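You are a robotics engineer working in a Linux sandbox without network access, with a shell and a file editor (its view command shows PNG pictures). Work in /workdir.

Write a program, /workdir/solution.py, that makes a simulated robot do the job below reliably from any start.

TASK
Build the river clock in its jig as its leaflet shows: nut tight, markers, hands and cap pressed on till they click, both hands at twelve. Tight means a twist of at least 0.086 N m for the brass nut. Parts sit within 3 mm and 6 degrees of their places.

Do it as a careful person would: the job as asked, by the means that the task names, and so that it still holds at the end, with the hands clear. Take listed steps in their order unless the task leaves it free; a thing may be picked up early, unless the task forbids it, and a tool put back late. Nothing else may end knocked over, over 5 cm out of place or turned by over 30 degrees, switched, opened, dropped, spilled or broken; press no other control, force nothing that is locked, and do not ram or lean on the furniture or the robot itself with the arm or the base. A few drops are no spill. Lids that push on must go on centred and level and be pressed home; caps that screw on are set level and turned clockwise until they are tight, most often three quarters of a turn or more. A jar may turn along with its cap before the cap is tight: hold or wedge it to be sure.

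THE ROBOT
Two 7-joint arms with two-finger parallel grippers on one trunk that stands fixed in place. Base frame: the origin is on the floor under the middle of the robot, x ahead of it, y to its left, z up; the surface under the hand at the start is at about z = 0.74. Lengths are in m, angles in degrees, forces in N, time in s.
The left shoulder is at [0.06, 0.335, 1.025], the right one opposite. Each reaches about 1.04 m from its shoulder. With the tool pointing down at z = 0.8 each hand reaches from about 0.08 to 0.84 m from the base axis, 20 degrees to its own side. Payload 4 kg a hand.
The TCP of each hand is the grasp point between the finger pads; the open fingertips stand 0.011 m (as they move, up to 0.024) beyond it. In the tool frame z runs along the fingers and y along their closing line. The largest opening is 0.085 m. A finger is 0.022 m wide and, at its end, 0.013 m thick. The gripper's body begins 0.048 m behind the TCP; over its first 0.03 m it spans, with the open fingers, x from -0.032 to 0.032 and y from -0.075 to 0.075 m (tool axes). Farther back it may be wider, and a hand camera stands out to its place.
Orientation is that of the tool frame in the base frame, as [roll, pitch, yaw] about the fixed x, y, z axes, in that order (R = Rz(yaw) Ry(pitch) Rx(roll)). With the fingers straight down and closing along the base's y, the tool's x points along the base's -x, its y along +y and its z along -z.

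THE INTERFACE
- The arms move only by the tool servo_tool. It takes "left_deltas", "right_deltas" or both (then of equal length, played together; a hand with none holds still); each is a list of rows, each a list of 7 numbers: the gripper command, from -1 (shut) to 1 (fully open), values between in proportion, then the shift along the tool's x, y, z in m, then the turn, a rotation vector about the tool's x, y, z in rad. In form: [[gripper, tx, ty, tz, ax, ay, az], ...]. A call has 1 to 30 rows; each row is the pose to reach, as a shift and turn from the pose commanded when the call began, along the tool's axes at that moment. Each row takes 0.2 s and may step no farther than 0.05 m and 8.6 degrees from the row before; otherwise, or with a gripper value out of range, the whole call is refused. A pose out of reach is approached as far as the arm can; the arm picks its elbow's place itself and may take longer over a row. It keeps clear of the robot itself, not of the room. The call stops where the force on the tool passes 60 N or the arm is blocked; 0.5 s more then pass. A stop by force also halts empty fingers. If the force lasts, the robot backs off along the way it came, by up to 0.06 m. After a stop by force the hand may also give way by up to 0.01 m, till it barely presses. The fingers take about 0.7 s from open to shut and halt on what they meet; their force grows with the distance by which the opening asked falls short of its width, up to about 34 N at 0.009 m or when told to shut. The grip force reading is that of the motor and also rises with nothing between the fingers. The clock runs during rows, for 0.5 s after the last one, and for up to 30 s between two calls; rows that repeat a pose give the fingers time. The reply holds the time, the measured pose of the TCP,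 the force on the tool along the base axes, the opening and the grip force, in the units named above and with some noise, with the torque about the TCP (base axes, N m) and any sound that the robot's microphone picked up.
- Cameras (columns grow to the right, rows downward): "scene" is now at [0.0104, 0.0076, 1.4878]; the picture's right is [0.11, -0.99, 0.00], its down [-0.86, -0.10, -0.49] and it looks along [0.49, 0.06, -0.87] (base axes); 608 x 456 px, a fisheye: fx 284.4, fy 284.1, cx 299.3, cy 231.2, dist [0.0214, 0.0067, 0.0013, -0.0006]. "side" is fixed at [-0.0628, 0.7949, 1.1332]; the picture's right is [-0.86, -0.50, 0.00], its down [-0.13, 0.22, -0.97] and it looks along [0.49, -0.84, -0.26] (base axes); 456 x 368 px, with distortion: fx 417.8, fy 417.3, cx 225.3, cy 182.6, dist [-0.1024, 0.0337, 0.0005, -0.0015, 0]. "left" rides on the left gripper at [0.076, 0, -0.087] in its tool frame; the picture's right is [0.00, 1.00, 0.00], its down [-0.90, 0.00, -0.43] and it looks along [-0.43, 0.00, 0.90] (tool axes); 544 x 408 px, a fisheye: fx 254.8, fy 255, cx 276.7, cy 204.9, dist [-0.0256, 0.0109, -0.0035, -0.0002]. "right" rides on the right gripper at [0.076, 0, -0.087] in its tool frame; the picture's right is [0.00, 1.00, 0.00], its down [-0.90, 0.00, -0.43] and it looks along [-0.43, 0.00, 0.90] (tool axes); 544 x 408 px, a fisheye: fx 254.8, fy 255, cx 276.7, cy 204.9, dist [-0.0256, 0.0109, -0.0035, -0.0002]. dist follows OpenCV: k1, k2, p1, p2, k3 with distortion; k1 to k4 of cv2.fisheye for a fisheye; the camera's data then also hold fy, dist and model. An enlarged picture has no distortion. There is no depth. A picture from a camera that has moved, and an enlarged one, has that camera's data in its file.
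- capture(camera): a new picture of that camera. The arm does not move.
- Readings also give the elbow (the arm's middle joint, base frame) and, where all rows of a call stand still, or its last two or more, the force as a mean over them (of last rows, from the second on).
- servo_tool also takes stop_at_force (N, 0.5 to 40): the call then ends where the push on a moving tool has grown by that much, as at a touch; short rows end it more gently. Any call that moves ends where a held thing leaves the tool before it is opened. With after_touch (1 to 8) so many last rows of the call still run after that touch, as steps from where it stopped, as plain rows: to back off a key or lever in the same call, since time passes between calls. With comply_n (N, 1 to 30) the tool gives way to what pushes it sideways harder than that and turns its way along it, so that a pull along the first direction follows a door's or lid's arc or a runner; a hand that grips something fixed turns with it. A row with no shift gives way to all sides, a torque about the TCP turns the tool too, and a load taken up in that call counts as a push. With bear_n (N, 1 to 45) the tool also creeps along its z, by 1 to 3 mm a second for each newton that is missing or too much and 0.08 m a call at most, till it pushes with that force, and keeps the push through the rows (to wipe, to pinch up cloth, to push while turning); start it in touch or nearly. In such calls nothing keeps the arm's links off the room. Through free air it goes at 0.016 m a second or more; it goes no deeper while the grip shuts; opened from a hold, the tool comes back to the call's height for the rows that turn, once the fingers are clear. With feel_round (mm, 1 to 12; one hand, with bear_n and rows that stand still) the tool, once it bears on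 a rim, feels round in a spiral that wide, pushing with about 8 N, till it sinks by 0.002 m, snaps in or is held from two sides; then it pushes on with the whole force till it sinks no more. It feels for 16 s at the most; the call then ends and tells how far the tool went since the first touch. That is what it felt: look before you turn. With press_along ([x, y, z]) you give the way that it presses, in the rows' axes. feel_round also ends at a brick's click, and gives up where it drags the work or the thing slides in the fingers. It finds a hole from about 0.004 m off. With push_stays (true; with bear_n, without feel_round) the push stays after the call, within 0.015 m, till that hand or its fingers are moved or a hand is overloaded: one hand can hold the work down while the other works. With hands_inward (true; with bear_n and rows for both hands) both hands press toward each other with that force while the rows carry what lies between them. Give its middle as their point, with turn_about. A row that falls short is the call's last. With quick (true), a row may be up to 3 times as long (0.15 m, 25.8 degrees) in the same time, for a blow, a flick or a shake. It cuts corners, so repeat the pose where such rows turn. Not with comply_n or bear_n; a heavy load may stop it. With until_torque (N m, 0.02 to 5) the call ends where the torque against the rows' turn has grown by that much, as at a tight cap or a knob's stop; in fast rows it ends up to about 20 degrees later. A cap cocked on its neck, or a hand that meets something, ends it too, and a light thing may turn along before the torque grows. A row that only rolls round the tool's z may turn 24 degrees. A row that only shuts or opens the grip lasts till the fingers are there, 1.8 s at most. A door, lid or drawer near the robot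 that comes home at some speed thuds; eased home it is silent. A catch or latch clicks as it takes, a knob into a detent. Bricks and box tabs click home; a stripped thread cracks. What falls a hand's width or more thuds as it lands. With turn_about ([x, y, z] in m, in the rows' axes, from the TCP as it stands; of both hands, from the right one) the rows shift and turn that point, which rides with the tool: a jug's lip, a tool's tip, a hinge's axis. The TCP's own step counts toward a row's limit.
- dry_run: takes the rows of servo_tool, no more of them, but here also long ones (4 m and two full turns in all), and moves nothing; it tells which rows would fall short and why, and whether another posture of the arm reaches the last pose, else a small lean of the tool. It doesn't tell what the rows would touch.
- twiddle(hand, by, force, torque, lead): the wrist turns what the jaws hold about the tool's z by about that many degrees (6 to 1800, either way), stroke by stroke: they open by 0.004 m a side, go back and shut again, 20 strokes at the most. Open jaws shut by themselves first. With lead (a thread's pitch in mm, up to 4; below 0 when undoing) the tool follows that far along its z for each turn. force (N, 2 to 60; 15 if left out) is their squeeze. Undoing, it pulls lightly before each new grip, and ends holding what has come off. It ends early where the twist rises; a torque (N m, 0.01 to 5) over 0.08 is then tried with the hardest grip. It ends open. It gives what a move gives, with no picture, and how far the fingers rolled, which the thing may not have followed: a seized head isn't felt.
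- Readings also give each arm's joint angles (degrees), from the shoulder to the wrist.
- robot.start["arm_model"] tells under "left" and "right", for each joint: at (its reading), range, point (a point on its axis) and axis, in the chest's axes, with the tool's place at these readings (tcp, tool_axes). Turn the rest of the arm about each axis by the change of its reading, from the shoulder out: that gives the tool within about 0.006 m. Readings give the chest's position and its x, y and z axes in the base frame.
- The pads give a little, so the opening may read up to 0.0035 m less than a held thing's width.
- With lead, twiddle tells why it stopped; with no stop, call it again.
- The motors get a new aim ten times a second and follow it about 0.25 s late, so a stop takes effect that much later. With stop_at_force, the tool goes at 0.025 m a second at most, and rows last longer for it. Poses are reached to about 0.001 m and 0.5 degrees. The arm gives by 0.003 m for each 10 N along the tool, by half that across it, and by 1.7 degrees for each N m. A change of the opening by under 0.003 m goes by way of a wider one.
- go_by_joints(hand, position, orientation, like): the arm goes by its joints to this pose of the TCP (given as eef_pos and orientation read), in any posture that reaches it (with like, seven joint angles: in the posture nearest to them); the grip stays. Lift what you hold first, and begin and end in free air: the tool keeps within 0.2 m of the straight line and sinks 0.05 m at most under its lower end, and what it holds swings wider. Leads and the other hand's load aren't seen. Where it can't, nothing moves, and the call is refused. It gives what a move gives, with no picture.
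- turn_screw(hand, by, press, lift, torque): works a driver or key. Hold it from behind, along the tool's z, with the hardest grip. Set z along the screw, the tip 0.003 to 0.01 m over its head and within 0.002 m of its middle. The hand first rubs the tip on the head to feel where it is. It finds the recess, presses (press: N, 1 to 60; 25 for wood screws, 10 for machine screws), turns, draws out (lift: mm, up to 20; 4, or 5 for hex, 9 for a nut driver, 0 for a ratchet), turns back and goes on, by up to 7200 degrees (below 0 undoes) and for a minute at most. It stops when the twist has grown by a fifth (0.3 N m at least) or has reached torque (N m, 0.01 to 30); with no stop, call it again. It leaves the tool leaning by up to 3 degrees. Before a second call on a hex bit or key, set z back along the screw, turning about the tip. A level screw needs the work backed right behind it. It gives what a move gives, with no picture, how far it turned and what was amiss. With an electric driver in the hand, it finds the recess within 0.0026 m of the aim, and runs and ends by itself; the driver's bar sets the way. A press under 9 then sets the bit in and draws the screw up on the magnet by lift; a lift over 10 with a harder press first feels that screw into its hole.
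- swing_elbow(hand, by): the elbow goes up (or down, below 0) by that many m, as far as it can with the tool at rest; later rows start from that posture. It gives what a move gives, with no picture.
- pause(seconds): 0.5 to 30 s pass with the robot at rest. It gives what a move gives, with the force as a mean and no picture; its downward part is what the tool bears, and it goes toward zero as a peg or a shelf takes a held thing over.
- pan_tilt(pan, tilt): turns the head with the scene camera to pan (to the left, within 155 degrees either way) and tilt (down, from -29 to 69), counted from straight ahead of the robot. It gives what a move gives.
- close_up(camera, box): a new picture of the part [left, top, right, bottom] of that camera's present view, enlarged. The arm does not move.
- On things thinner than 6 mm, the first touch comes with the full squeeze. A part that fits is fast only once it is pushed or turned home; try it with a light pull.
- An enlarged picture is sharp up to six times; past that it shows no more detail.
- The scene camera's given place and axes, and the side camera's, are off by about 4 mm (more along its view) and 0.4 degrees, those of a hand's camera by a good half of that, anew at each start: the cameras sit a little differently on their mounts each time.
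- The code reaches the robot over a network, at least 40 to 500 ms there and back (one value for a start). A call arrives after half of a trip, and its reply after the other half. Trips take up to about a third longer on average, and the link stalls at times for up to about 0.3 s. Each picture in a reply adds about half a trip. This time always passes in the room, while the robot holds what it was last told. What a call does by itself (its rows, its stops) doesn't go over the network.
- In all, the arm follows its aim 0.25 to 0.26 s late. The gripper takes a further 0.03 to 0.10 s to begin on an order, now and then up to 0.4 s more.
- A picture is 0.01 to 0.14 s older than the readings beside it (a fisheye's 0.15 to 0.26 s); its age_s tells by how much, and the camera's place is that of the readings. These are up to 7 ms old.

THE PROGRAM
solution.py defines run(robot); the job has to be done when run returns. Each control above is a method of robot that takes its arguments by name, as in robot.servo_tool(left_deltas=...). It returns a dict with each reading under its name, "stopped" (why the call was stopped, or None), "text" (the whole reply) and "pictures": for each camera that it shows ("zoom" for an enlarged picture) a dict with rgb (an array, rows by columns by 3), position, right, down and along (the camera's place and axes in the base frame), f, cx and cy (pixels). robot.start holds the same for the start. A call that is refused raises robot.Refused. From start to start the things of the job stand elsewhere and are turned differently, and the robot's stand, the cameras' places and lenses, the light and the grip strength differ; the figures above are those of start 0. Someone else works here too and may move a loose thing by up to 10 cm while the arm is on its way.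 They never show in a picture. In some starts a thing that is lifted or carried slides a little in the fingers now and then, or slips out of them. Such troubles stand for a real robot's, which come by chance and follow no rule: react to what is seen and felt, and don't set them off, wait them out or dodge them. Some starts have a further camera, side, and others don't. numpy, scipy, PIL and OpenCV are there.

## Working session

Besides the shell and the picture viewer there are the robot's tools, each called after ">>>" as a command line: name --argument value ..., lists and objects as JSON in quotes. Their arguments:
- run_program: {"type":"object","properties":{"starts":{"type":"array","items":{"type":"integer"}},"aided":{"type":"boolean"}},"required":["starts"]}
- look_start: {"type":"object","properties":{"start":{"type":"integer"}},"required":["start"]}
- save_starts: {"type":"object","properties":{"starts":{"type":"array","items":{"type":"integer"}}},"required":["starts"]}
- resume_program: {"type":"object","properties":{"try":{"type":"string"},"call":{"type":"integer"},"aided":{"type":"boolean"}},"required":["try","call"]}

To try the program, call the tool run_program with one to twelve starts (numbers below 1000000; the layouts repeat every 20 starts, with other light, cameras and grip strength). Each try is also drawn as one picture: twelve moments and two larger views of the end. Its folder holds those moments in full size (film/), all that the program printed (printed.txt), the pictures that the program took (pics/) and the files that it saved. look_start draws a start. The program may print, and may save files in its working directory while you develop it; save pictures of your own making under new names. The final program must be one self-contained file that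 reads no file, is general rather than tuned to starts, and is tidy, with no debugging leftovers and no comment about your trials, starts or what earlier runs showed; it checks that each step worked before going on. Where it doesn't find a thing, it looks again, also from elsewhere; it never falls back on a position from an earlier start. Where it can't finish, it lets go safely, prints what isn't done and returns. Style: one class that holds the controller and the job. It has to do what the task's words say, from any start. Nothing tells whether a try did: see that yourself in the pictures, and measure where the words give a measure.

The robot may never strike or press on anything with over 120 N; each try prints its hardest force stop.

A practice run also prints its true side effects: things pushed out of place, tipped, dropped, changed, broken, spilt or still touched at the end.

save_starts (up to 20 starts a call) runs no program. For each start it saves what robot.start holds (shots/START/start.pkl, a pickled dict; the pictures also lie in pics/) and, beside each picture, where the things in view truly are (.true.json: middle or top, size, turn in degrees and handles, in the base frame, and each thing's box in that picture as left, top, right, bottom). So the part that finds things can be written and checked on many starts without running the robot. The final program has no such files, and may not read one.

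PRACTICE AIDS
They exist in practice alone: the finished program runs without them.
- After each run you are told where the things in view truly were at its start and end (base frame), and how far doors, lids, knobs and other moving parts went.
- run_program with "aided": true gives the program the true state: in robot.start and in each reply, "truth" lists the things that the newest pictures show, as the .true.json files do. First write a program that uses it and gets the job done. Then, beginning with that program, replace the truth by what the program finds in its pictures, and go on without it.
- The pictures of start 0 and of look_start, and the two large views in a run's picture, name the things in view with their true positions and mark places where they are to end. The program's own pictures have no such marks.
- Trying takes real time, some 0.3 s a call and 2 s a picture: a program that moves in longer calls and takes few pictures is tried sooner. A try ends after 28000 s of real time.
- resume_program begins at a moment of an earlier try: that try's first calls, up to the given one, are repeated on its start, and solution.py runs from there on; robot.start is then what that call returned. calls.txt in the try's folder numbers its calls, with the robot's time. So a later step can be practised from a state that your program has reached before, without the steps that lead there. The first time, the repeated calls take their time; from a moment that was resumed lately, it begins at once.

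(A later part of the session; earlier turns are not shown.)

```bash
cd /workdir && sed -n 1,480p dev/clock.py
```

```text
"""Build the river clock in its jig, step by step as its leaflet shows.

The left hand sets the movement and the dial, the right hand all the small parts. Things are
first spotted in a top view of the bench, then measured by fitting their outlines to close-ups
of a hand camera, and at last set home by touch. A part that slips out of the fingers is found
by what has changed in the pictures, stood up again and then set like any other.

Lengths are in m and angles in degrees. The pose of a thing is [x, y, z, yaw]; the yaw of the
jig and of the dial points to twelve o'clock. The yaw of a tool is that of its x axis.
"""

import itertools
from contextlib import suppress
from functools import partial
from types import SimpleNamespace

import cv2
import numpy as np
from scipy import ndimage, signal
from scipy.optimize import linear_sum_assignment
from scipy.spatial.transform import Rotation

MM = 0.001
UP = np.array([0.0, 0.0, 1.0])
TRIES = 12

# The robot.
FULL_OPENING = 0.085
CAMERA_PLACE = np.array([0.076, 0.0, -0.087])
CAMERA_TURN = Rotation.from_euler("zy", [90, -25.5], degrees=True)
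INWARD = {"left": -90, "right": 90}
PARKING = {"left": (0.4, 0.52, 1.04), "right": (0.45, -0.27, 1.04)}
ELBOW_UP = [10, 15, 0, 95, 0, 70, 90]
SHOULDER, UPPER_ARM, FOREARM, WRIST = np.array([0.06, -0.335, 1.025]), 0.421, 0.314, 0.31
ELBOW_BOUND = -0.36
LEAN_YAW, LEAST_LEAN, MOST_LEAN = 124, -20, 66

# Heights of the bench and of what stands on it.
BENCH = 0.74
BOARD = BENCH + 8 * MM
HOLDER = BENCH + 14 * MM
TRAY = BENCH + 16 * MM
POCKET = BENCH + 49 * MM
RISER = BENCH + 50 * MM
POSTS = BENCH + 68 * MM
FACE = BENCH + 86 * MM
THREAD_TOP = BENCH + 95 * MM
SHAFT_TIP = BENCH + 113 * MM
CRUISE = BENCH + 175 * MM

# Sizes of the large parts.
CASE_WIDTH, CASE_HEIGHT, BUSH_WIDTH = 56 * MM, 16 * MM, 8 * MM
DIAL_RADIUS, DIAL_THICKNESS, HOUR_RADIUS = 90 * MM, 18 * MM, 63 * MM
JIG_BERTH = 0.135
CLASP_GAP, CLASP_LEAN, CLASP_FORCE = 35 * MM, 22, 12
PIN_ROOM = 1.5 * MM
NUT_TORQUE, NUT_LEAD = 0.13, 1.0
PRESS_FORCE, PINCH_LEAN = 17, 10

# The least score of an outline that counts as found; the cosine of a tilt that counts as upright.
FOUND = 0.25
STANDS = 0.94


def small_part(looks, blade=(), **millimetres):
    """Describe a small part. Its origin lies under its head or hub, on its axis.

    looks: its length, width (mm), brightness and redness in a top view of its tray
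    blade: half width, shoulder and tip of a clock hand (mm)
    radius, wall, bore: the shape of its head or hub; top: its height with chamfer or dome
    stem, shank: length and radius of a marker's stem
    seat: height of its origin over the bench once it is home
    bite: height of the gripping fingertips over its origin
    entry: how near to its seat it must be to have found its hole or shaft
    """
    sizes = {"bore": 0, "stem": 0, "shank": 0, "top": millimetres["wall"], **millimetres}
    part = SimpleNamespace(looks=np.array(looks), blade=np.array(blade) * MM,
                           **{name: size * MM for name, size in sizes.items()})
    part.seat += BENCH
    part.thin = part.wall < 4 * MM
    part.middle = np.array([part.blade[2] - part.radius if blade else 0, 0,
                            part.top - part.stem]) / 2
    return part


RUBBER = small_part((29, 27, -0.8, 0.05), radius=14, wall=3, bore=4.25, seat=65, bite=-6, entry=12)
STEEL = small_part((25, 24, 0.3, 0.1), radius=11.5, wall=2, bore=4.25, seat=86, bite=-5, entry=7)
NUT = small_part((24, 21, -0.1, 1.25), radius=9.4, wall=6, bore=4.25, seat=88, bite=-2.5, entry=9)
BRASS = small_part((20, 18, 0.0, 1.3), radius=8, wall=5.5, top=7, stem=10, shank=4.6, seat=86,
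                   bite=0.8, entry=8.3)
MAPLE = small_part((16, 14.5, 0.45, 0.45), radius=6, wall=5.5, top=7, stem=10, shank=3.3, seat=86,
                   bite=0.8, entry=8.3)
HOUR = small_part((47, 18, 0.6, 0.1), (5.3, 29, 37.8), radius=6.7, wall=6.5, bore=2.8, seat=95.3,
                  bite=1, entry=4)
MINUTE = small_part((60, 18, 0.6, 0.1), (3.9, 43, 51.5), radius=6.7, wall=6.5, bore=2.0,
                    seat=102.2, bite=1, entry=4)
CAP = small_part((17.5, 14, -0.15, 1.05), radius=6.3, wall=6.3, top=8, seat=108.3, bite=0.8,
                 entry=3)


def without(parts, part):
    """A list of parts with one less of a kind."""
    index = [kind is part for kind in parts].index(True)
    return parts[:index] + parts[index + 1:]


# --- Geometry ------------------------------------------------------------------------------------

def tool(yaw, lean=0):
    """The orientation of a tool whose fingers point down, and by a lean toward its camera."""
    return Rotation.from_euler("xyz", [180, -lean, yaw], degrees=True)


def yaw_of(turn):
    return turn.as_euler("xyz", degrees=True)[2]


def lean_of(turn):
    return -turn.as_euler("xyz", degrees=True)[1]


def yawed(angle):
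    return Rotation.from_euler("z", angle, degrees=True)


def tumbled(yaw, tilt):
    """The orientation of a part whose top is tilted toward its yaw."""
    return Rotation.from_euler("ZY", [yaw, tilt], degrees=True)


def toward(angle):
    return yawed(angle).apply([1.0, 0.0, 0.0])


def bearing(vector):
    return float(np.degrees(np.arctan2(vector[1], vector[0])))


def wrap(angle, period=360):
    return (angle + period / 2) % period - period / 2


def unit(vector):
    return vector / np.linalg.norm(vector)


def at(point, z):
    """The point at another height."""
    return np.array([point[0], point[1], z])


def apart(a, b):
    """The level distance between two points."""
    return float(np.hypot(a[0] - b[0], a[1] - b[1]))


def outside(point, low, high):
    """The level distance of a point from the rectangle between two corners."""
    return apart(point, np.clip(point[:2], low, high))


def through(eye, point, z):
    """Where the line of sight from an eye through a point reaches a height."""
    return eye + (point - eye) * (z - eye[2]) / (point[..., 2:] - eye[2])


def fingertip(opening):
    """How far the fingertips stand beyond the TCP at an opening."""
    return np.sqrt(0.057 ** 2 - (opening / 2 - 0.0055) ** 2) - 0.0324


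def line(hand, corners, step):
    """Evenly spaced tool poses along some others; the wrist turns the way that it has room for."""
    middle, poses = np.array([180, 0, INWARD[hand] / 2]), []
    for (start, first), (end, last) in zip(corners, corners[1:]):
        a, b = (middle + wrap(turn.as_euler("xyz", degrees=True) - middle) for turn in (first, last))
        count = int(max(np.linalg.norm(end - start) / step, np.linalg.norm(b - a) / 7)) + 1
        poses += [(start + (end - start) * share,
                   Rotation.from_euler("xyz", a + (b - a) * share, degrees=True))
                  for share in np.arange(1, count + 1) / count]
    return poses


def strain(place, turn):
    """How hard a pose is for the right arm: too far, too near, or with an awkward wrist."""
    fingers = turn.apply(UP)
    span = place - WRIST * fingers - SHOULDER
    length, way = np.linalg.norm(span), unit(span)
    along = min((length ** 2 + UPPER_ARM ** 2 - FOREARM ** 2) / (2 * length), UPPER_ARM)
    elbow = along * way + np.sqrt(UPPER_ARM ** 2 - along ** 2) * unit(UP - way[2] * way)
    bend = np.degrees(np.arccos(unit(span - elbow) @ fingers))
    lean = np.degrees(np.arccos(min(1, -fingers[2])))
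    return (max(0, length - 0.71, 0.28 - length) / MM + max(0, bend - 108, min(lean, 42 - bend))
            + max(0, ELBOW_BOUND + 0.02 - SHOULDER[1] - elbow[1]) / MM)


def block(centre, top, radius=0, half=(0, 0), yaw=0, bottom=0):
    """An obstacle: an upright box, widened all round by a radius."""
    return SimpleNamespace(centre=np.array(centre[:2]), top=top, bottom=bottom, radius=radius,
                           half=np.array(half), axes=yawed(yaw).as_matrix()[:2, :2])


# The leaflet stands behind the jig, and the bench ends on the right.
KEEP_OUT = [block((0.84, 0.2), BENCH + 0.25, half=(0.2, 0.3)),
            block((0.5, -0.7), BENCH + 0.8, half=(0.6, 0.23))]


def part_block(part, pose):
    return block(pose[:3] + part.middle[0] * toward(pose[3]), pose[2] + part.top, part.radius,
                 (part.middle[0], 0), pose[3])


def beside(obstacle, points):
    """The level distance of points from an obstacle, below 0 inside it."""
    out = np.abs((points[..., :2] - obstacle.centre) @ obstacle.axes) - obstacle.half
    return np.linalg.norm(out.clip(0), axis=-1) + out.max(-1).clip(None, 0) - obstacle.radius


def overlap(obstacles, points, margin=0):
    """How deep points lie in the obstacles, with a margin at their sides."""
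    z = points[..., 2]
    return np.max([np.min([margin - beside(one, points), one.top - z, z - one.bottom], 0)
                   for one in obstacles], 0).clip(0)


def gripper_hull(gap):
    """Points of the gripper and its camera in tool axes, from the middle between the fingertips."""
    inner = gap / 2 / MM
    sections = [(0, 11, inner, inner + 10), (7, 11, inner, inner + 13), (16, 11, inner, inner + 13),
                (30, 12, inner, inner + 20), (50, 20, 0, inner + 38), (72, 34, 0, 70),
                (100, 40, 0, 70), (140, 48, 0, 60), (200, 50, 0, 50), (270, 55, 0, 55)]
    points = [(x, side * y, -back) for back, deep, near, far in sections for side in (-1, 1)
              for x in (-deep, 0, deep) for y in np.linspace(near, far, 3)]
    points += itertools.product((70, 100), (-30, 0, 30), (-90, -130, -180))
    return np.array(points) * MM


# --- Outlines: rows of a point and the direction of the edge there, in a thing's own frame -------

def arc(radius, z, centre=(0, 0), first=0, last=360, count=40):
    angle = np.radians(first + (last - first) * (np.arange(count) + 0.5) / count)
    cos, sin, zero = np.cos(angle), np.sin(angle), np.zeros(count)
    points = np.stack([centre[0] + radius * cos, centre[1] + radius * sin, z + zero], 1)
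    return np.stack([points, np.stack([-sin, cos, zero], 1)], 1)


def chain(corners, count=8):
    corners = np.array(corners, float)
    share = (np.arange(count)[:, None] + 0.5) / count
    return np.concatenate([
        np.stack([a + (b - a) * share, np.tile(unit(b - a), (count, 1))], 1)
        for a, b in zip(corners, corners[1:])])


def frame(near, far, side, z):
    return chain([(near, -side, z), (far, -side, z), (far, side, z), (near, side, z),
                  (near, -side, z)], 12)


def jig_outline():
    posts = [arc(7 * MM, 67 * MM, (49.5 * MM * x, 49.5 * MM * y), count=10)
             for x in (-1, 1) for y in (-1, 1)]
    rims = [frame(-half, half, half, 54 * MM) for half in (28.7 * MM, 37.8 * MM)]
    return np.concatenate([frame(-99.5 * MM, 80.5 * MM, 85 * MM, 16 * MM), *rims, *posts])


def case_outline(eye):
    """The movement's black case against its ground, as seen from eye."""
    half, chamfer, sides = CASE_WIDTH / 2, 1.5 * MM, []
    for angle in (0, 90, 180, 270):
        z = chamfer if eye @ toward(angle) > half else CASE_HEIGHT - chamfer
        sides.append(chain(yawed(angle).apply([(half, -0.9 * half, z), (half, 0.9 * half, z)]), 16))
    return np.concatenate(sides)


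def hole_radius(hour):
    return 3.65 * MM if hour % 3 else 5 * MM


def marker(hour):
    return MAPLE if hour % 3 else BRASS


def dial_outline(marked=False):
    """The round part of the dial's rim, and its holes or the markers in them."""
    edges = [arc(DIAL_RADIUS, 0, first=-150, last=150, count=90)]
    for hour in range(12):
        radius, z = (marker(hour).radius, 3 * MM) if marked else (hole_radius(hour), 0)
        edges.append(arc(radius, z, HOUR_RADIUS * toward(-30 * hour), count=8))
    return np.concatenate(edges)


def blade_outline(part):
    half, shoulder, tip = part.blade
    corners = [(part.radius, half), (shoulder, half), (tip, 0), (shoulder, -half),
               (part.radius, -half)]
    return chain([(*corner, 3 * MM) for corner in corners])


def part_outline(part, eye):
    """An upright small part as seen from eye."""
    if part.blade.size:
        edges = [arc(part.radius, part.wall, count=24), blade_outline(part)]
    else:
        near = bearing(eye)
        edges = [arc(part.radius, part.wall, first=near + 90, last=near + 270, count=24),
                 arc(part.radius, 0, first=near - 90, last=near + 90, count=16)]
    if part.bore:
        edges.append(arc(part.bore, part.wall, count=16))
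    return np.concatenate(edges)


def solids(part):
    """Points that span each convex piece of a small part, about its middle."""
    profiles = [[(part.radius, 0), (part.radius, part.wall),
                 (part.radius + part.wall - part.top, part.top)]]
    if part.stem:
        profiles.append([(part.shank, 0), (part.shank, MM - part.stem),
                         (part.shank - MM, -part.stem)])
    pieces = [np.concatenate([arc(*ring, count=24) for ring in rings]) for rings in profiles]
    if part.blade.size:
        pieces.append(blade_outline(part))
    return [piece[:, 0] - part.middle for piece in pieces]


def finger_outline(opening):
    """The pads' ends in the tool frame."""
    inner, z, half = opening / 2 - 0.4 * MM, fingertip(opening) - 2.5 * MM, 11 * MM
    outer = inner + 7.5 * MM
    return np.concatenate([
        chain([(half, side * outer, z - 5 * MM), (half, side * outer, z), (half, side * inner, z),
               (-half, side * inner, z), (-half, side * inner, z - 18 * MM)])
        for side in (-1, 1)])


# --- Pictures ------------------------------------------------------------------------------------

def project(view, points):
    """The pixels of points in a close-up."""
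    ray = (points - view.origin) @ view.axes
    return (view.centre + view.f * ray[..., :2] / np.maximum(ray[..., 2:], MM)).astype("f4")


def placed(outline, poses):
    """Both ends of every small piece of an outline, for every pose."""
    x, y, z = np.moveaxis(np.stack([outline[:, 0], outline[:, 0] + outline[:, 1] * MM], 1), -1, 0)
    yaw = np.radians(poses[:, 3, None, None])
    cos, sin = np.cos(yaw), np.sin(yaw)
    turned = np.stack([cos * x - sin * y, sin * x + cos * y, z + 0 * yaw], -1)
    return turned + poses[:, None, None, :3]


def edge_tensor(view, blur):
    """The squares of a picture's gradients, at a blur in pixels."""
    blur = max(1.2, blur)
    soft = cv2.GaussianBlur(np.log(view.rgb.astype("f4") + 12), (0, 0), blur)
    du, dv = (cv2.Sobel(soft, -1, *order, scale=blur / 8) for order in ((1, 0), (0, 1)))
    return np.dstack([(du * du).mean(2), (du * dv).mean(2), (dv * dv).mean(2)])


def edge_scores(view, tensor, outline, poses):
    """How well the picture's edges run along the outline, for every pose."""
    ends = project(view, placed(outline, poses))
    way = ends[:, :, 1] - ends[:, :, 0]
    u, v = np.moveaxis(way / (np.linalg.norm(way, axis=-1, keepdims=True) + 1e-9), -1, 0)
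    sample = cv2.remap(tensor, np.ascontiguousarray(ends[:, :, 0]), None, cv2.INTER_LINEAR)
    uu, uv, vv = np.moveaxis(sample, -1, 0)
    along = uu * u * u + 2 * uv * u * v + vv * v * v
    across, along = np.sqrt(np.abs(uu + vv - along)), np.sqrt(np.abs(along))
    return (across / (across + 0.06) - along / (along + 0.06)).mean(1)


def fit(view, outline, guess, spans, step):
    """The pose within spans of a guess at which an outline fits a view best, and its score."""
    best, spans = np.array(guess, float), np.array(spans, float)
    pixels = view.f / ((best[:3] + outline[:, 0].mean(0) - view.origin) @ view.axes[:, 2])
    scale = np.array([1, 1, 1, np.degrees(1 / np.hypot(*outline[:, 0, :2].T).max())])
    while True:
        tensor = edge_tensor(view, 0.7 * step * pixels)
        counts = np.ceil(spans / (step * scale) - 1e-6).astype(int)
        grid = np.array(list(itertools.product(*(range(-n, n + 1) for n in counts))))
        poses = best + grid * step * scale
        batches = np.array_split(poses, len(poses) * len(outline) // 100000 + 1)
        scores = np.concatenate([edge_scores(view, tensor, outline, batch) for batch in batches])
        best = poses[scores.argmax()]
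        if step * pixels < 0.5 or step < 0.1 * MM:
            return best, float(scores.max())
        spans, step = (spans > 0) * scale * step, step / 2


def fit_solid(view, outline_from, guess, spans, step):
    """Like fit, for an outline that depends on where in the thing's frame it is seen from."""
    def outline(pose):
        return outline_from(yawed(-pose[3]).apply(view.origin - pose[:3]))

    rough, _ = fit(view, outline(np.array(guess)), guess, spans, step)
    finer = np.where(np.array(spans) > 0, [step, step, step, 3], 0)
    return fit(view, outline(rough), rough, finer, step / 2)


def colour_bins(rgb):
    """The brightness and hues of pixels, as indices into a palette."""
    red, green, blue = np.moveaxis(np.log(rgb + 12.0), -1, 0)
    bins = [(green - 2.4) * 8, (red - green + 1) * 24, (blue - green + 2.4) * 14]
    return tuple(one.astype(int).clip(0, 47) for one in bins)


def palette(rgb):
    """How common each colour is among some pixels."""
    counts = np.zeros((48, 48, 48))
    np.add.at(counts, colour_bins(rgb), 1)
    return ndimage.gaussian_filter(counts / counts.sum(), (2, 0.8, 1))


def facing(view, point, down, half, step):
    """What a view shows within half of a point, square to the line of sight, a step a pixel."""
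    sight, count = unit(point - view.origin), int(half / step)
    axes = np.array([np.cross(down, sight), down, sight]).T
    rows, columns = np.mgrid[-count:count + 1, -count:count + 1] * step
    points = point + np.dstack([columns, rows]) @ axes[:, :2].T
    pixels = view.f * step / np.linalg.norm(point - view.origin)
    soft = cv2.GaussianBlur(view.rgb, (0, 0), max(0.3, 0.4 * pixels))
    rgb = cv2.remap(soft, project(view, points), None, cv2.INTER_LINEAR,
                    borderMode=cv2.BORDER_REPLICATE)
    return SimpleNamespace(rgb=rgb, points=points, axes=axes)


def silhouette(pieces, axes, half, step):
    """The share of each pixel that convex pieces cover when they are seen along some axes."""
    count = int(half / step)
    mask = np.zeros((2 * count + 1, 2 * count + 1), "u1")
    for piece in pieces:
        corners = cv2.convexHull((16 * (count + piece @ axes[:, :2] / step)).astype("i4"))
        cv2.fillConvexPoly(mask, corners, 255, cv2.LINE_AA, 4)
    return mask.astype("f4") / 255


def part_mask(part, pieces, axes, half, step):
    """The silhouette of a small part's pieces without the mouth of its bore."""
    mask = silhouette(pieces, axes, half, step)
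    if part.bore and abs(axes[2, 2]) > 0.3:
        mouth = arc(part.bore, part.wall * (axes[2, 2] < 0))[:, 0] - part.middle
        mask *= 1 - silhouette([mouth], axes, half, step)
    return mask


def part_palette(view, part, pose):
    """The colours of an upright part's head or hub in a view."""
    middle = pose[:3] + yawed(pose[3]).apply(part.middle)
    sizes = (0.035, 0.3 * MM)
    patch = facing(view, middle, unit(np.cross(middle - view.origin, [1, 0, 0])), *sizes)
    mask = part_mask(part, solids(part)[:1], yawed(-pose[3]).as_matrix() @ patch.axes, *sizes)
    return palette(patch.rgb[cv2.erode(mask, np.ones((5, 5))) > 0.9])


def edge_ways(picture):
    """The direction of a picture's edges, as a unit vector at twice its angle, and their strength."""
    soft = cv2.GaussianBlur(picture, (0, 0), 1)
    du, dv = (np.atleast_3d(cv2.Sobel(soft, -1, *order, scale=1 / 8)) for order in ((1, 0), (0, 1)))
    doubled = np.dstack([(du * du - dv * dv).mean(2), (2 * du * dv).mean(2)])
    square = np.linalg.norm(doubled, axis=2, keepdims=True)
    return doubled / (square + 1e-12), np.sqrt(square)


def covered(view, points, known):
    """Which points are in line of sight with known parts, given as pairs with their poses."""
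    hidden = np.zeros(points.shape[:-1], bool)
    for part, pose in known:
        behind = through(view.origin, points, pose[2] + part.top / 2)
        hidden |= beside(part_block(part, pose), behind) < 3 * MM
    return hidden


def fit_tumbled(views, part, colours, guess, known):
    """How a small part of some colours lies near a guess of its middle, from two views.

    Its silhouette is matched with the edges and the colours of both views at once. They are turned
    so that the part has to be in the same row in both.
    """
    def features(view, common):
```

```bash
cd /workdir && sed -n 480,950p dev/clock.py
```

```text
    def features(view, common):
        patch = facing(view, guess, down, size + span, step)
        own, other = (shares[colour_bins(patch.rgb)] for shares in (colours + 1e-6, common))
        ways, strength = edge_ways(np.log(patch.rgb.astype("f4") + 12))
        likeness = (own - other) / (own + other) * colours.any()
        patch.layers = np.dstack([ways * strength / (strength + 0.03), likeness]).astype("f4")
        patch.layers[covered(view, patch.points, known)] = 0
        return patch

    def match(yaw, tilt):
        turn, maps, best = tumbled(yaw, tilt), [], 0
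        for patch in patches:
            mask = part_mask(part, pieces, turn.as_matrix().T @ patch.axes, size, step)
            ways, strength = edge_ways(mask)
            length, area = strength * step / MM, 0.2 * mask * (step / MM) ** 2
            template = np.dstack([ways * length, area]).astype("f4")
            agreement = signal.fftconvolve(patch.layers, template[::-1, ::-1], "valid", (0, 1))
            maps.append(agreement.sum(2) - 0.15 * length.sum())
            best += length.sum() + area.sum()
        slack = int(MM / step)
        rows = sum(ndimage.maximum_filter1d(one.max(1), 2 * slack + 1) for one in maps)
        near = np.abs(np.arange(len(rows)) - rows.argmax())[:, None] <= slack
        spots, slopes = [], []
        for view, patch, one in zip(views, patches, maps):
            peak = np.unravel_index(np.where(near, one, -np.inf).argmax(), one.shape)
            spot = patch.points[tuple(np.add(peak, len(mask) // 2))]
            spots.append(through(view.origin, spot, guess[2]))
            slopes.append((view.origin - spot) / (view.origin - spot)[2])
        gap, closing = spots[0] - spots[1], slopes[0] - slopes[1]
        middle = np.mean(spots, 0) - (gap @ closing) / (closing @ closing) * np.mean(slopes, 0)
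        return SimpleNamespace(evidence=rows.max(), score=rows.max() / best, yaw=yaw, tilt=tilt,
                               middle=middle, origin=middle - turn.apply(part.middle),
                               up=turn.apply(UP))

    pieces, commons = solids(part), [palette(view.rgb[::3, ::3]) for view in views]
    size = np.linalg.norm(np.concatenate(pieces), axis=1).max() + 3 * MM
    if part.blade.size:
        turns = list(itertools.product(range(0, 360, 10), (-30, -15, 0, 15, 30)))
    else:
        turns = [(yaw, tilt) for tilt in range(0, 91 if part.bore else 181, 18)
                 for yaw in (range(0, 360, 15) if tilt % 180 else [0])]
    for step, span in ((0.8 * MM, 0.022), (0.6 * MM, 4 * MM), (0.3 * MM, 3 * MM)):
        down = unit(np.cross(*(guess - view.origin for view in views)))
        patches = [features(view, common) for view, common in zip(views, commons)]
        found = max((match(*turn) for turn in turns), key=lambda one: one.evidence)
        guess = found.middle
        if span < 0.01:
            turns = list(itertools.product(found.yaw + np.arange(-8, 9, 4),
                                           found.tilt + np.arange(-12, 13, 6)))
    return found


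def top_view(views, z):
    """The views joined to a picture of the bench at one height, 1 mm a pixel, and its points."""
    x, y = np.meshgrid(np.arange(0.27, 0.78, MM), np.arange(-0.46, 0.54, MM), indexing="ij")
    points = np.stack([x, y, np.full_like(x, z)], -1)
    picture, nearest = np.zeros(points.shape, "f4"), np.ones(x.shape)
    for view in views:
        pixels = project(view, points)
        middle = (np.array(view.rgb.shape[1::-1]) - 1) / 2
        off_middle = np.abs(pixels / middle - 1).max(-1)
        better = off_middle < nearest
        picture[better] = cv2.remap(view.rgb, pixels, None, cv2.INTER_LINEAR)[better]
        nearest[better] = off_middle[better]
    return picture + 1, points


def blobs(mask, picture, points, least, most):
    """The patches of a mask with an area (square mm) between two bounds, the largest first."""
    labels, _ = ndimage.label(ndimage.binary_opening(mask, np.ones((4, 4))))
    found = []
    for number, box in enumerate(ndimage.find_objects(labels), 1):
        inside = labels[box] == number
        if least <= inside.sum() <= most:
            spots = points[box][inside]
            middle, sides, angle = cv2.minAreaRect((spots[:, :2] / MM).astype("f4"))
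            found.append(SimpleNamespace(
                area=len(spots), centre=at(np.array(middle) * MM, spots[0, 2]),
                length=max(sides) + 1, width=min(sides) + 1,
                yaw=wrap(angle + 90 * (sides[1] > sides[0]), 180),
                colour=picture[box][inside].mean(0)))
    return sorted(found, key=lambda blob: -blob.area)


def best_view(views, point):
    """The view that has a point nearest to its middle."""
    return min(views, key=lambda view: np.abs(
        project(view, point) / view.rgb.shape[1::-1] - 0.5).max())


def spot_jig(views):
    """The jig's rough pose, from its two red pins; None if it isn't seen."""
    picture, points = top_view(views, RISER)
    red, green, blue = np.moveaxis(picture, -1, 0)
    pins = blobs((red > 2.2 * green) & (red > 2.2 * blue), picture, points, 30, 900)
    for a, b in itertools.combinations(pins[:6], 2):
        if 0.04 < apart(a.centre, b.centre) < 0.065:
            yaw = wrap(bearing(a.centre - b.centre) + 90, 180)
            guess = at((a.centre + b.centre) / 2 + 84 * MM * toward(yaw), BENCH)
            pose, score = fit(best_view(views, guess), jig_outline(), [*guess, yaw],
                              [0.015, 0.015, 0, 15], 3 * MM)
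            if score > 0.6 * FOUND:
                return pose
    return None


def spot_movement(views, perches):
    """The movement's rough pose, from its black case; None if it isn't seen.

    perches: middle and radius of the places above the bench on which it may stand
    """
    picture, points = top_view(views, BENCH + CASE_HEIGHT / 2)
    soft = cv2.blur(picture, (3, 3))
    most = soft.max(-1)
    dark = (most < 0.6 * np.median(most[most > 2])) & (most < 1.5 * soft.min(-1)) & (most > 2)
    best, least = None, 1.2 * FOUND
    for blob in blobs(dark & ~tray_green(soft), picture, points, 1200, 7000):
        view, guess = best_view(views, blob.centre), at(blob.centre, BENCH)
        for perch, radius in perches:
            place = through(view.origin, blob.centre, perch[2] + CASE_HEIGHT / 2)
            if apart(place, perch) < radius:
                guess = at(place, perch[2])
        pose, score = fit_solid(view, case_outline, [*guess, blob.yaw], [0.015, 0.015, 0, 45],
                                3 * MM)
        if score > least:
            best, least = pose, score
    return best


def fit_dial(view, guess, span):
    """The pose of the dial's face near a point, whichever way it is turned, and its score."""
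    rim, _ = fit(view, arc(DIAL_RADIUS, 0), [*guess, 0], [span, span, 0, 0], 3 * MM)
    return fit(view, dial_outline(), rim, [4 * MM, 4 * MM, 0, 180], 2 * MM)


def spot_dial(views):
    """The rough pose of the dial's face, from its blue river; None if it isn't seen."""
    for ground in (RISER, BENCH):
        picture, points = top_view(views, ground + DIAL_THICKNESS)
        river = picture[..., 2] > 1.25 * picture[..., 0] + 10
        for blob in blobs(river, picture, points, 1500, 15000):
            pose, score = fit_dial(best_view(views, blob.centre), blob.centre, 0.04)
            if score > 0.8 * FOUND:
                return pose
    return None


def tray_green(picture):
    red, green, blue = np.moveaxis(picture, -1, 0)
    return (green > 1.18 * red) & (green > 1.03 * blue)


def spot_trays(views):
    """The markers' holder and the wider parts board, as obstacles."""
    trays = []
    for top in (HOLDER, BOARD):
        (foot, points), (face, _) = top_view(views, BENCH), top_view(views, top)
        green = np.all([ndimage.binary_fill_holes(tray_green(one)) for one in (foot, face)], 0)
        trays += [block(tray.centre, top, half=np.array([tray.length, tray.width]) * MM / 2,
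                        yaw=tray.yaw) for tray in blobs(green, foot, points, 8000, 70000)
                  if (tray.width < 110) == (top == HOLDER)]
    return trays


def unlikeness(part, blob, shade, sizes=4):
    """How unlike a part a patch of a top view is; shade is the green of the trays there."""
    looks = [blob.length, blob.width, *np.log(blob.colour[0] / np.array([shade, blob.colour[2]]))]
    return np.linalg.norm((looks - part.looks) / [sizes, sizes, 0.3, 0.3])


def spot_changes(view, earlier, known):
    """Patches that a view shows and an earlier one from there didn't, other than known parts."""
    (picture, points), (before, _) = top_view([view], TRAY), top_view([earlier], TRAY)
    now, then = (cv2.GaussianBlur(np.log(one + 12), (0, 0), 1) for one in (picture, before))
    near = np.ones((3, 3), "u1")
    change = np.maximum(now - cv2.dilate(then, near), cv2.erode(then, near) - now).max(-1)
    mask = (change > 0.12) & ~tray_green(picture) & (picture[..., 1] > 1) & (before[..., 1] > 1)
    mask[mask] = ~covered(view, points[mask], known)
    return blobs(ndimage.binary_closing(mask, near), picture, points, 40, 2500)


def tray_shade(views):
    picture, _ = top_view(views, TRAY)
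    return np.median(np.r_[picture[tray_green(picture)][:, 1], 100])


def spot_parts(views, parts):
    """Pairs of a part and its rough pose, for those of the parts that lie on the green trays.

    The yaw of a round part is the one to grip it with.
    """
    picture, points = top_view(views, TRAY + 4 * MM)
    tray = tray_green(picture)
    found = blobs(ndimage.binary_fill_holes(tray) & ~tray, picture, points, 60, 1500)
    if not found or not parts:
        return []
    shade = tray_shade(views)
    unlike = np.array([[min(3, unlikeness(part, blob, shade)) for blob in found] for part in parts])
    pairs = []
    for row, column in zip(*linear_sum_assignment(unlike ** 2)):
        part, blob = parts[row], found[column]
        if unlike[row, column] < 3:
            yaw = blob.yaw if part.blade.size else 90 if part.stem else 120
            pairs.append((part, np.r_[at(blob.centre - part.middle[0] * toward(yaw), TRAY), yaw]))
    return pairs


class ClockBuilder:
    """The controller of both arms, and the job."""

    def __init__(self, robot):
        self.robot = robot
        self.state = dict(robot.start)
        self.lens = dict(robot.start["pictures"])
        self.aim = {hand: self.pose(hand) for hand in PARKING}
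        self.gap = {hand: FULL_OPENING for hand in PARKING}
        self.shut, self.taken_from = {hand: 0 for hand in PARKING}, {}
        self.camera_shift = {camera: np.zeros(3) for camera in ("left", "right", "scene")}
        self.jig = self.axis = self.twelve = self.clasp = self.vacated = None
        self.views, self.reference, self.trays = [], [], []
        self.loose = [RUBBER, STEEL, NUT, *[BRASS] * 4, *[MAPLE] * 8, HOUR, MINUTE, CAP]
        self.stock, self.mounted = [], []
        self.colours = {id(part): np.zeros((48, 48, 48)) for part in self.loose}
        self.begin_step()

    def begin_step(self):
        self.clicks = self.failures = self.examined = 0
        self.home = self.laid = self.in_hand = None
        self.lifted, self.misses = False, []

    # --- Readings and moves ----------------------------------------------------------------------

    def call(self, control, **arguments):
        reply = getattr(self.robot, control)(**arguments)
        self.state.update(reply)
        self.clicks += any(row.startswith("heard") and ("snap" in row or "click" in row)
                           for row in reply["text"].splitlines())
        return reply

    def pose(self, hand):
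        turn = Rotation.from_euler("xyz", self.state[f"{hand}_orientation"], degrees=True)
        return np.array(self.state[f"{hand}_eef_pos"]), turn

    def height(self, hand):
        return self.state[f"{hand}_eef_pos"][2]

    def holds(self, hand, width=None):
        """Whether the fingers are shut on something, or on something of that width."""
        opening = self.state[f"{hand}_opening"]
        fits = width is None or abs(opening - width) < 2.5 * MM
        return fits and self.gap[hand] == self.shut[hand] < opening - 2 * MM

    def rows(self, hand, poses):
        grip = float(np.clip(2 * self.gap[hand] / FULL_OPENING - 1, -1, 1))
        origin, back = self.aim[hand][0], self.aim[hand][1].inv()
        return {f"{hand}_deltas": [
            [grip, *back.apply(place - origin).tolist(), *(back * turn).as_rotvec().tolist()]
            for place, turn in poses]}

    def follow(self, hand, poses, **options):
        """Lead the tool through poses; False if it was stopped, which only touch may do."""
        for first in range(0, len(poses), 24):
            leg = poses[first:first + 24]
            reply = self.call("servo_tool", **self.rows(hand, leg), **options)
            self.aim[hand] = leg[-1]
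            if reply["stopped"] or "out of reach" in reply["text"]:
                self.aim[hand] = self.pose(hand)
                if not (options and reply["stopped"]):
                    raise RuntimeError(f"the {hand} arm: {reply['stopped'] or 'out of reach'}")
                return False
        return True

    def anchor(self, hand, place=None):
        """Tell the arm its pose in full; after a touch it is only roughly known what it aims at."""
        place, turn = self.aim[hand][0] if place is None else place, self.aim[hand][1]
        self.call("go_by_joints", hand=hand, position=place.tolist(),
                  orientation=turn.as_euler("xyz", degrees=True).tolist(),
                  like=list(self.state[f"{hand}_joint angles"]))
        self.aim[hand] = (place, turn)

    def move(self, hand, place, turn=None, step=0.04, **options):
        end = (np.array(place), self.aim[hand][1] if turn is None else turn)
        return self.follow(hand, line(hand, [self.aim[hand], end], step), **options)

    def shift(self, hand, by, step=0.04, **options):
        return self.move(hand, self.aim[hand][0] + by, step=step, **options)

    def grip(self, hand, gap):
        """Set the fingers to a gap; 0 shuts them with their whole force."""
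        self.gap[hand] = gap
        try:
            self.follow(hand, [self.aim[hand]])
        except RuntimeError:  # The robot halts when a thing jumps between the fingers.
            self.follow(hand, [self.aim[hand]] * 3)

    def settle(self, hand, place, turn=None, via=(), step=0.04, **options):
        """Come down on a place ever more slowly, which is how the arm stands most exactly."""
        turn = self.aim[hand][1] if turn is None else turn
        corners = [self.aim[hand], *via]
        over = np.clip(corners[-1][0][2] - place[2], 0, 22 * MM)
        corners.append((place + over * UP, turn))
        last = [(place + share * over * UP, turn) for share in (0.65, 0.4, 0.2, 0.08, 0)]
        return self.follow(hand, line(hand, corners, step) + last, **options)

    def travel(self, hand, place, turn, gap=None):
        """Go up, across over everything on the bench and down to a place."""
        self.rise(hand, CRUISE)
        self.lean(hand, 0)
        if gap is not None:
            self.gap[hand] = gap
        over = at(place, max(CRUISE, place[2] + 22 * MM))
        if abs(lean_of(turn)) > 5:
            self.move(hand, over, tool(yaw_of(turn)))
            self.lean(hand, lean_of(turn))
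        self.settle(hand, place, turn, [(over, turn)])

    def lean(self, hand, lean):
        """Bring the tool to a lean bit by bit, and keep the elbow from swinging out meanwhile."""
        place, turn = self.aim[hand]
        for now in np.linspace(lean_of(turn), lean, int((abs(lean - lean_of(turn)) + 23) / 14))[1:]:
            self.move(hand, place, tool(yaw_of(turn), now))
            if self.state[f"{hand}_elbow"][1] < ELBOW_BOUND:
                self.call("swing_elbow", hand=hand, by=0.06)

    def rise(self, hand, z):
        """Go straight up to a height, gently at first."""
        place, turn = self.aim[hand]
        if place[2] < z - 5 * MM:
            clear = (at(place, min(z, place[2] + 15 * MM)), turn)
            self.follow(hand, line(hand, [(place, turn), clear], 5.1 * MM)
                        + line(hand, [clear, (at(place, z), turn)], 0.025))
            self.anchor(hand)

    def bring(self, hand, place, turn, low):
        """Carry a thing low over the bench, so it can't fall far, then up beside the jig and on."""
        start = self.aim[hand][0]
        far = [point for point in np.linspace(at(start, low), at(place, low), 40)
               if apart(point, self.jig) > JIG_BERTH and start[2] < low < place[2]]
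        self.rise(hand, low if far else place[2])
        via = [(far[-1], turn), (at(far[-1], place[2]), turn)] if far else []
        self.settle(hand, place, turn, via, step=0.02)

    def park(self, hand):
        place, turn = np.array(PARKING[hand]), tool(INWARD[hand])
        if np.linalg.norm(self.aim[hand][0] - place) > 0.02:
            self.rise(hand, CRUISE)
            self.lean(hand, 0)
            self.move(hand, place, turn)

    def probe(self, hand, depth, force, step=2.5 * MM):
        """Go down by a depth, but no farther than a touch of that force; whether it touched."""
        return not self.shift(hand, -depth * UP, step, stop_at_force=force)

    def bear(self, hand, force, **options):
        """Let the tool sink until it bears on something with a force."""
        place, turn = self.aim[hand]
        way = {"press_along": turn.inv().apply(-UP).tolist()} if abs(lean_of(turn)) > 3 else {}
        if not self.follow(hand, [self.aim[hand]] * 15, bear_n=force, **way, **options) or options:
            place = self.pose(hand)[0]
        self.anchor(hand, at(place, self.height(hand)))

    def descend(self, place, turn):
        """Set the right TCP on a place, at just the right height; False if it met something."""
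        for again in range(5):
            if again:
                self.anchor("right", place + 3 * MM * UP)
            if not self.settle("right", place, turn, stop_at_force=4):
                return False
            if np.linalg.norm((self.pose("right")[0] - place) * [0.4, 0.4, 1]) < 0.8 * MM:
                break
        return True

    def lower(self, hand, place, entry, force=3):
        """Bring the TCP down to within entry of a place, feeling for the way where held up."""
        clicks, start = self.clicks, self.aim[hand][0]
        self.move(hand, at(place, start[2] - 8 * MM), step=3 * MM)
        tries, options = 3, {}
        while self.height(hand) > place[2] + entry and self.clicks == clicks:
            before = self.height(hand)
            self.bear(hand, force, **options)
            if not self.holds(hand):
                raise RuntimeError("it slipped out of the fingers")
            held_up = before - self.height(hand) < 2 * MM
            tries -= held_up
            if tries < 0:
                raise RuntimeError("it didn't go down to its seat")
            if held_up and options:
                self.anchor(hand, at(place, self.height(hand) + 2 * MM))
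            options = {"feel_round": 3} if held_up else {}

    def take(self, hand, width=None, shut=0):
        """Shut the fingers, fully or to a gap, on a thing, or on a thing of that width."""
        gap, self.shut[hand] = self.gap[hand], shut
        self.grip(hand, shut)
        self.taken_from[hand] = (self.pose(hand), gap)
        if not self.holds(hand, width):
            self.grip(hand, gap)
            raise RuntimeError("the fingers missed it")

    def put_back(self, hand):
        """Set what the hand holds down where it was taken from, and let go."""
        if self.holds(hand):
            (place, turn), gap = self.taken_from[hand]
            self.travel(hand, place + 0.025 * UP, turn)
            self.probe(hand, 0.027, 4)
            self.grip(hand, gap)

    # --- Looking ---------------------------------------------------------------------------------

    def look(self, camera, point, half):
        """A close-up of what lies within half of a point."""
        lens = self.lens[camera]
        if camera == "scene":
            origin = lens["position"]
            axes = np.array([lens["right"], lens["down"], lens["along"]]).T
        else:
            tcp, turn = self.pose(camera)
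            origin, axes = tcp + turn.apply(CAMERA_PLACE), (turn * CAMERA_TURN).as_matrix()
        ray = (point - origin) @ axes
        aside = np.hypot(*ray[:2]) + 1e-9
        middle = [lens["cx"], lens["cy"]] + lens["f"] * np.arctan2(aside, ray[2]) * ray[:2] / aside
        reach = max(30, lens["f"] * half / np.linalg.norm(ray))
        size = np.array(lens["rgb"].shape[1::-1])
        box = np.r_[np.clip(middle - reach, 0, size - 20), np.clip(middle + reach, 20, size)]
        zoom = self.call("close_up", camera=camera, box=box.astype(int).tolist())["pictures"]["zoom"]
        view = SimpleNamespace(
            rgb=zoom["rgb"], f=zoom["f"], centre=np.array([zoom["cx"], zoom["cy"]]),
            axes=np.array([zoom["right"], zoom["down"], zoom["along"]]).T)
        if camera == "scene":
            view.origin = zoom["position"] + self.camera_shift[camera]
        else:
            view.origin = (origin + zoom["position"]) / 2 + turn.apply(self.camera_shift[camera])
            view.tcp = view.origin - turn.apply(CAMERA_PLACE + self.camera_shift[camera])
            view.in_tool = turn.inv().as_matrix() @ view.axes
        return view

    def look_from(self, hand, eye, yaw, point, half, gap=None):
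        """A close-up of a point from the hand's camera, which is brought to eye."""
        self.travel(hand, eye - tool(yaw).apply(CAMERA_PLACE), tool(yaw), gap)
        return self.look(hand, point, half)

    def look_down(self, hand, point, over, half, gap=None):
        return self.look_from(hand, point + over * UP, INWARD[hand], point, half, gap)

    def calibrate(self, hand):
        """Learn from the sight of its own fingers how the hand's camera sits on its mount."""
        shifts = []
        for gap in (0.06, 0.03):
            self.grip(hand, gap)
            tcp, turn = self.pose(hand)
            view = self.look(hand, tcp + turn.apply(0.02 * UP), gap / 2 + 0.02)
            view.origin, view.axes = CAMERA_PLACE, view.in_tool
            pose, score = fit(view, finger_outline(self.state[f"{hand}_opening"]), [0, 0, 0, 0],
                              [8 * MM, 8 * MM, 8 * MM, 0], MM)
            if score > FOUND:
                shifts.append(-pose[:3])
        if not shifts:
            raise RuntimeError(f"the {hand} camera doesn't show its fingers")
        self.camera_shift[hand] = np.mean(shifts, 0)

    def head_views(self):
        for hand in PARKING:
            self.park(hand)
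        self.views = [self.look("scene", np.array([0.48, y, TRAY]), 0.22)
                      for y in (0.34, 0.07, -0.2)]
        return self.views

    def surveys(self, hand):
        """Views of the bench: the last ones, new ones from the head, then some from the hand."""
        yield self.views
        yield self.head_views()
```

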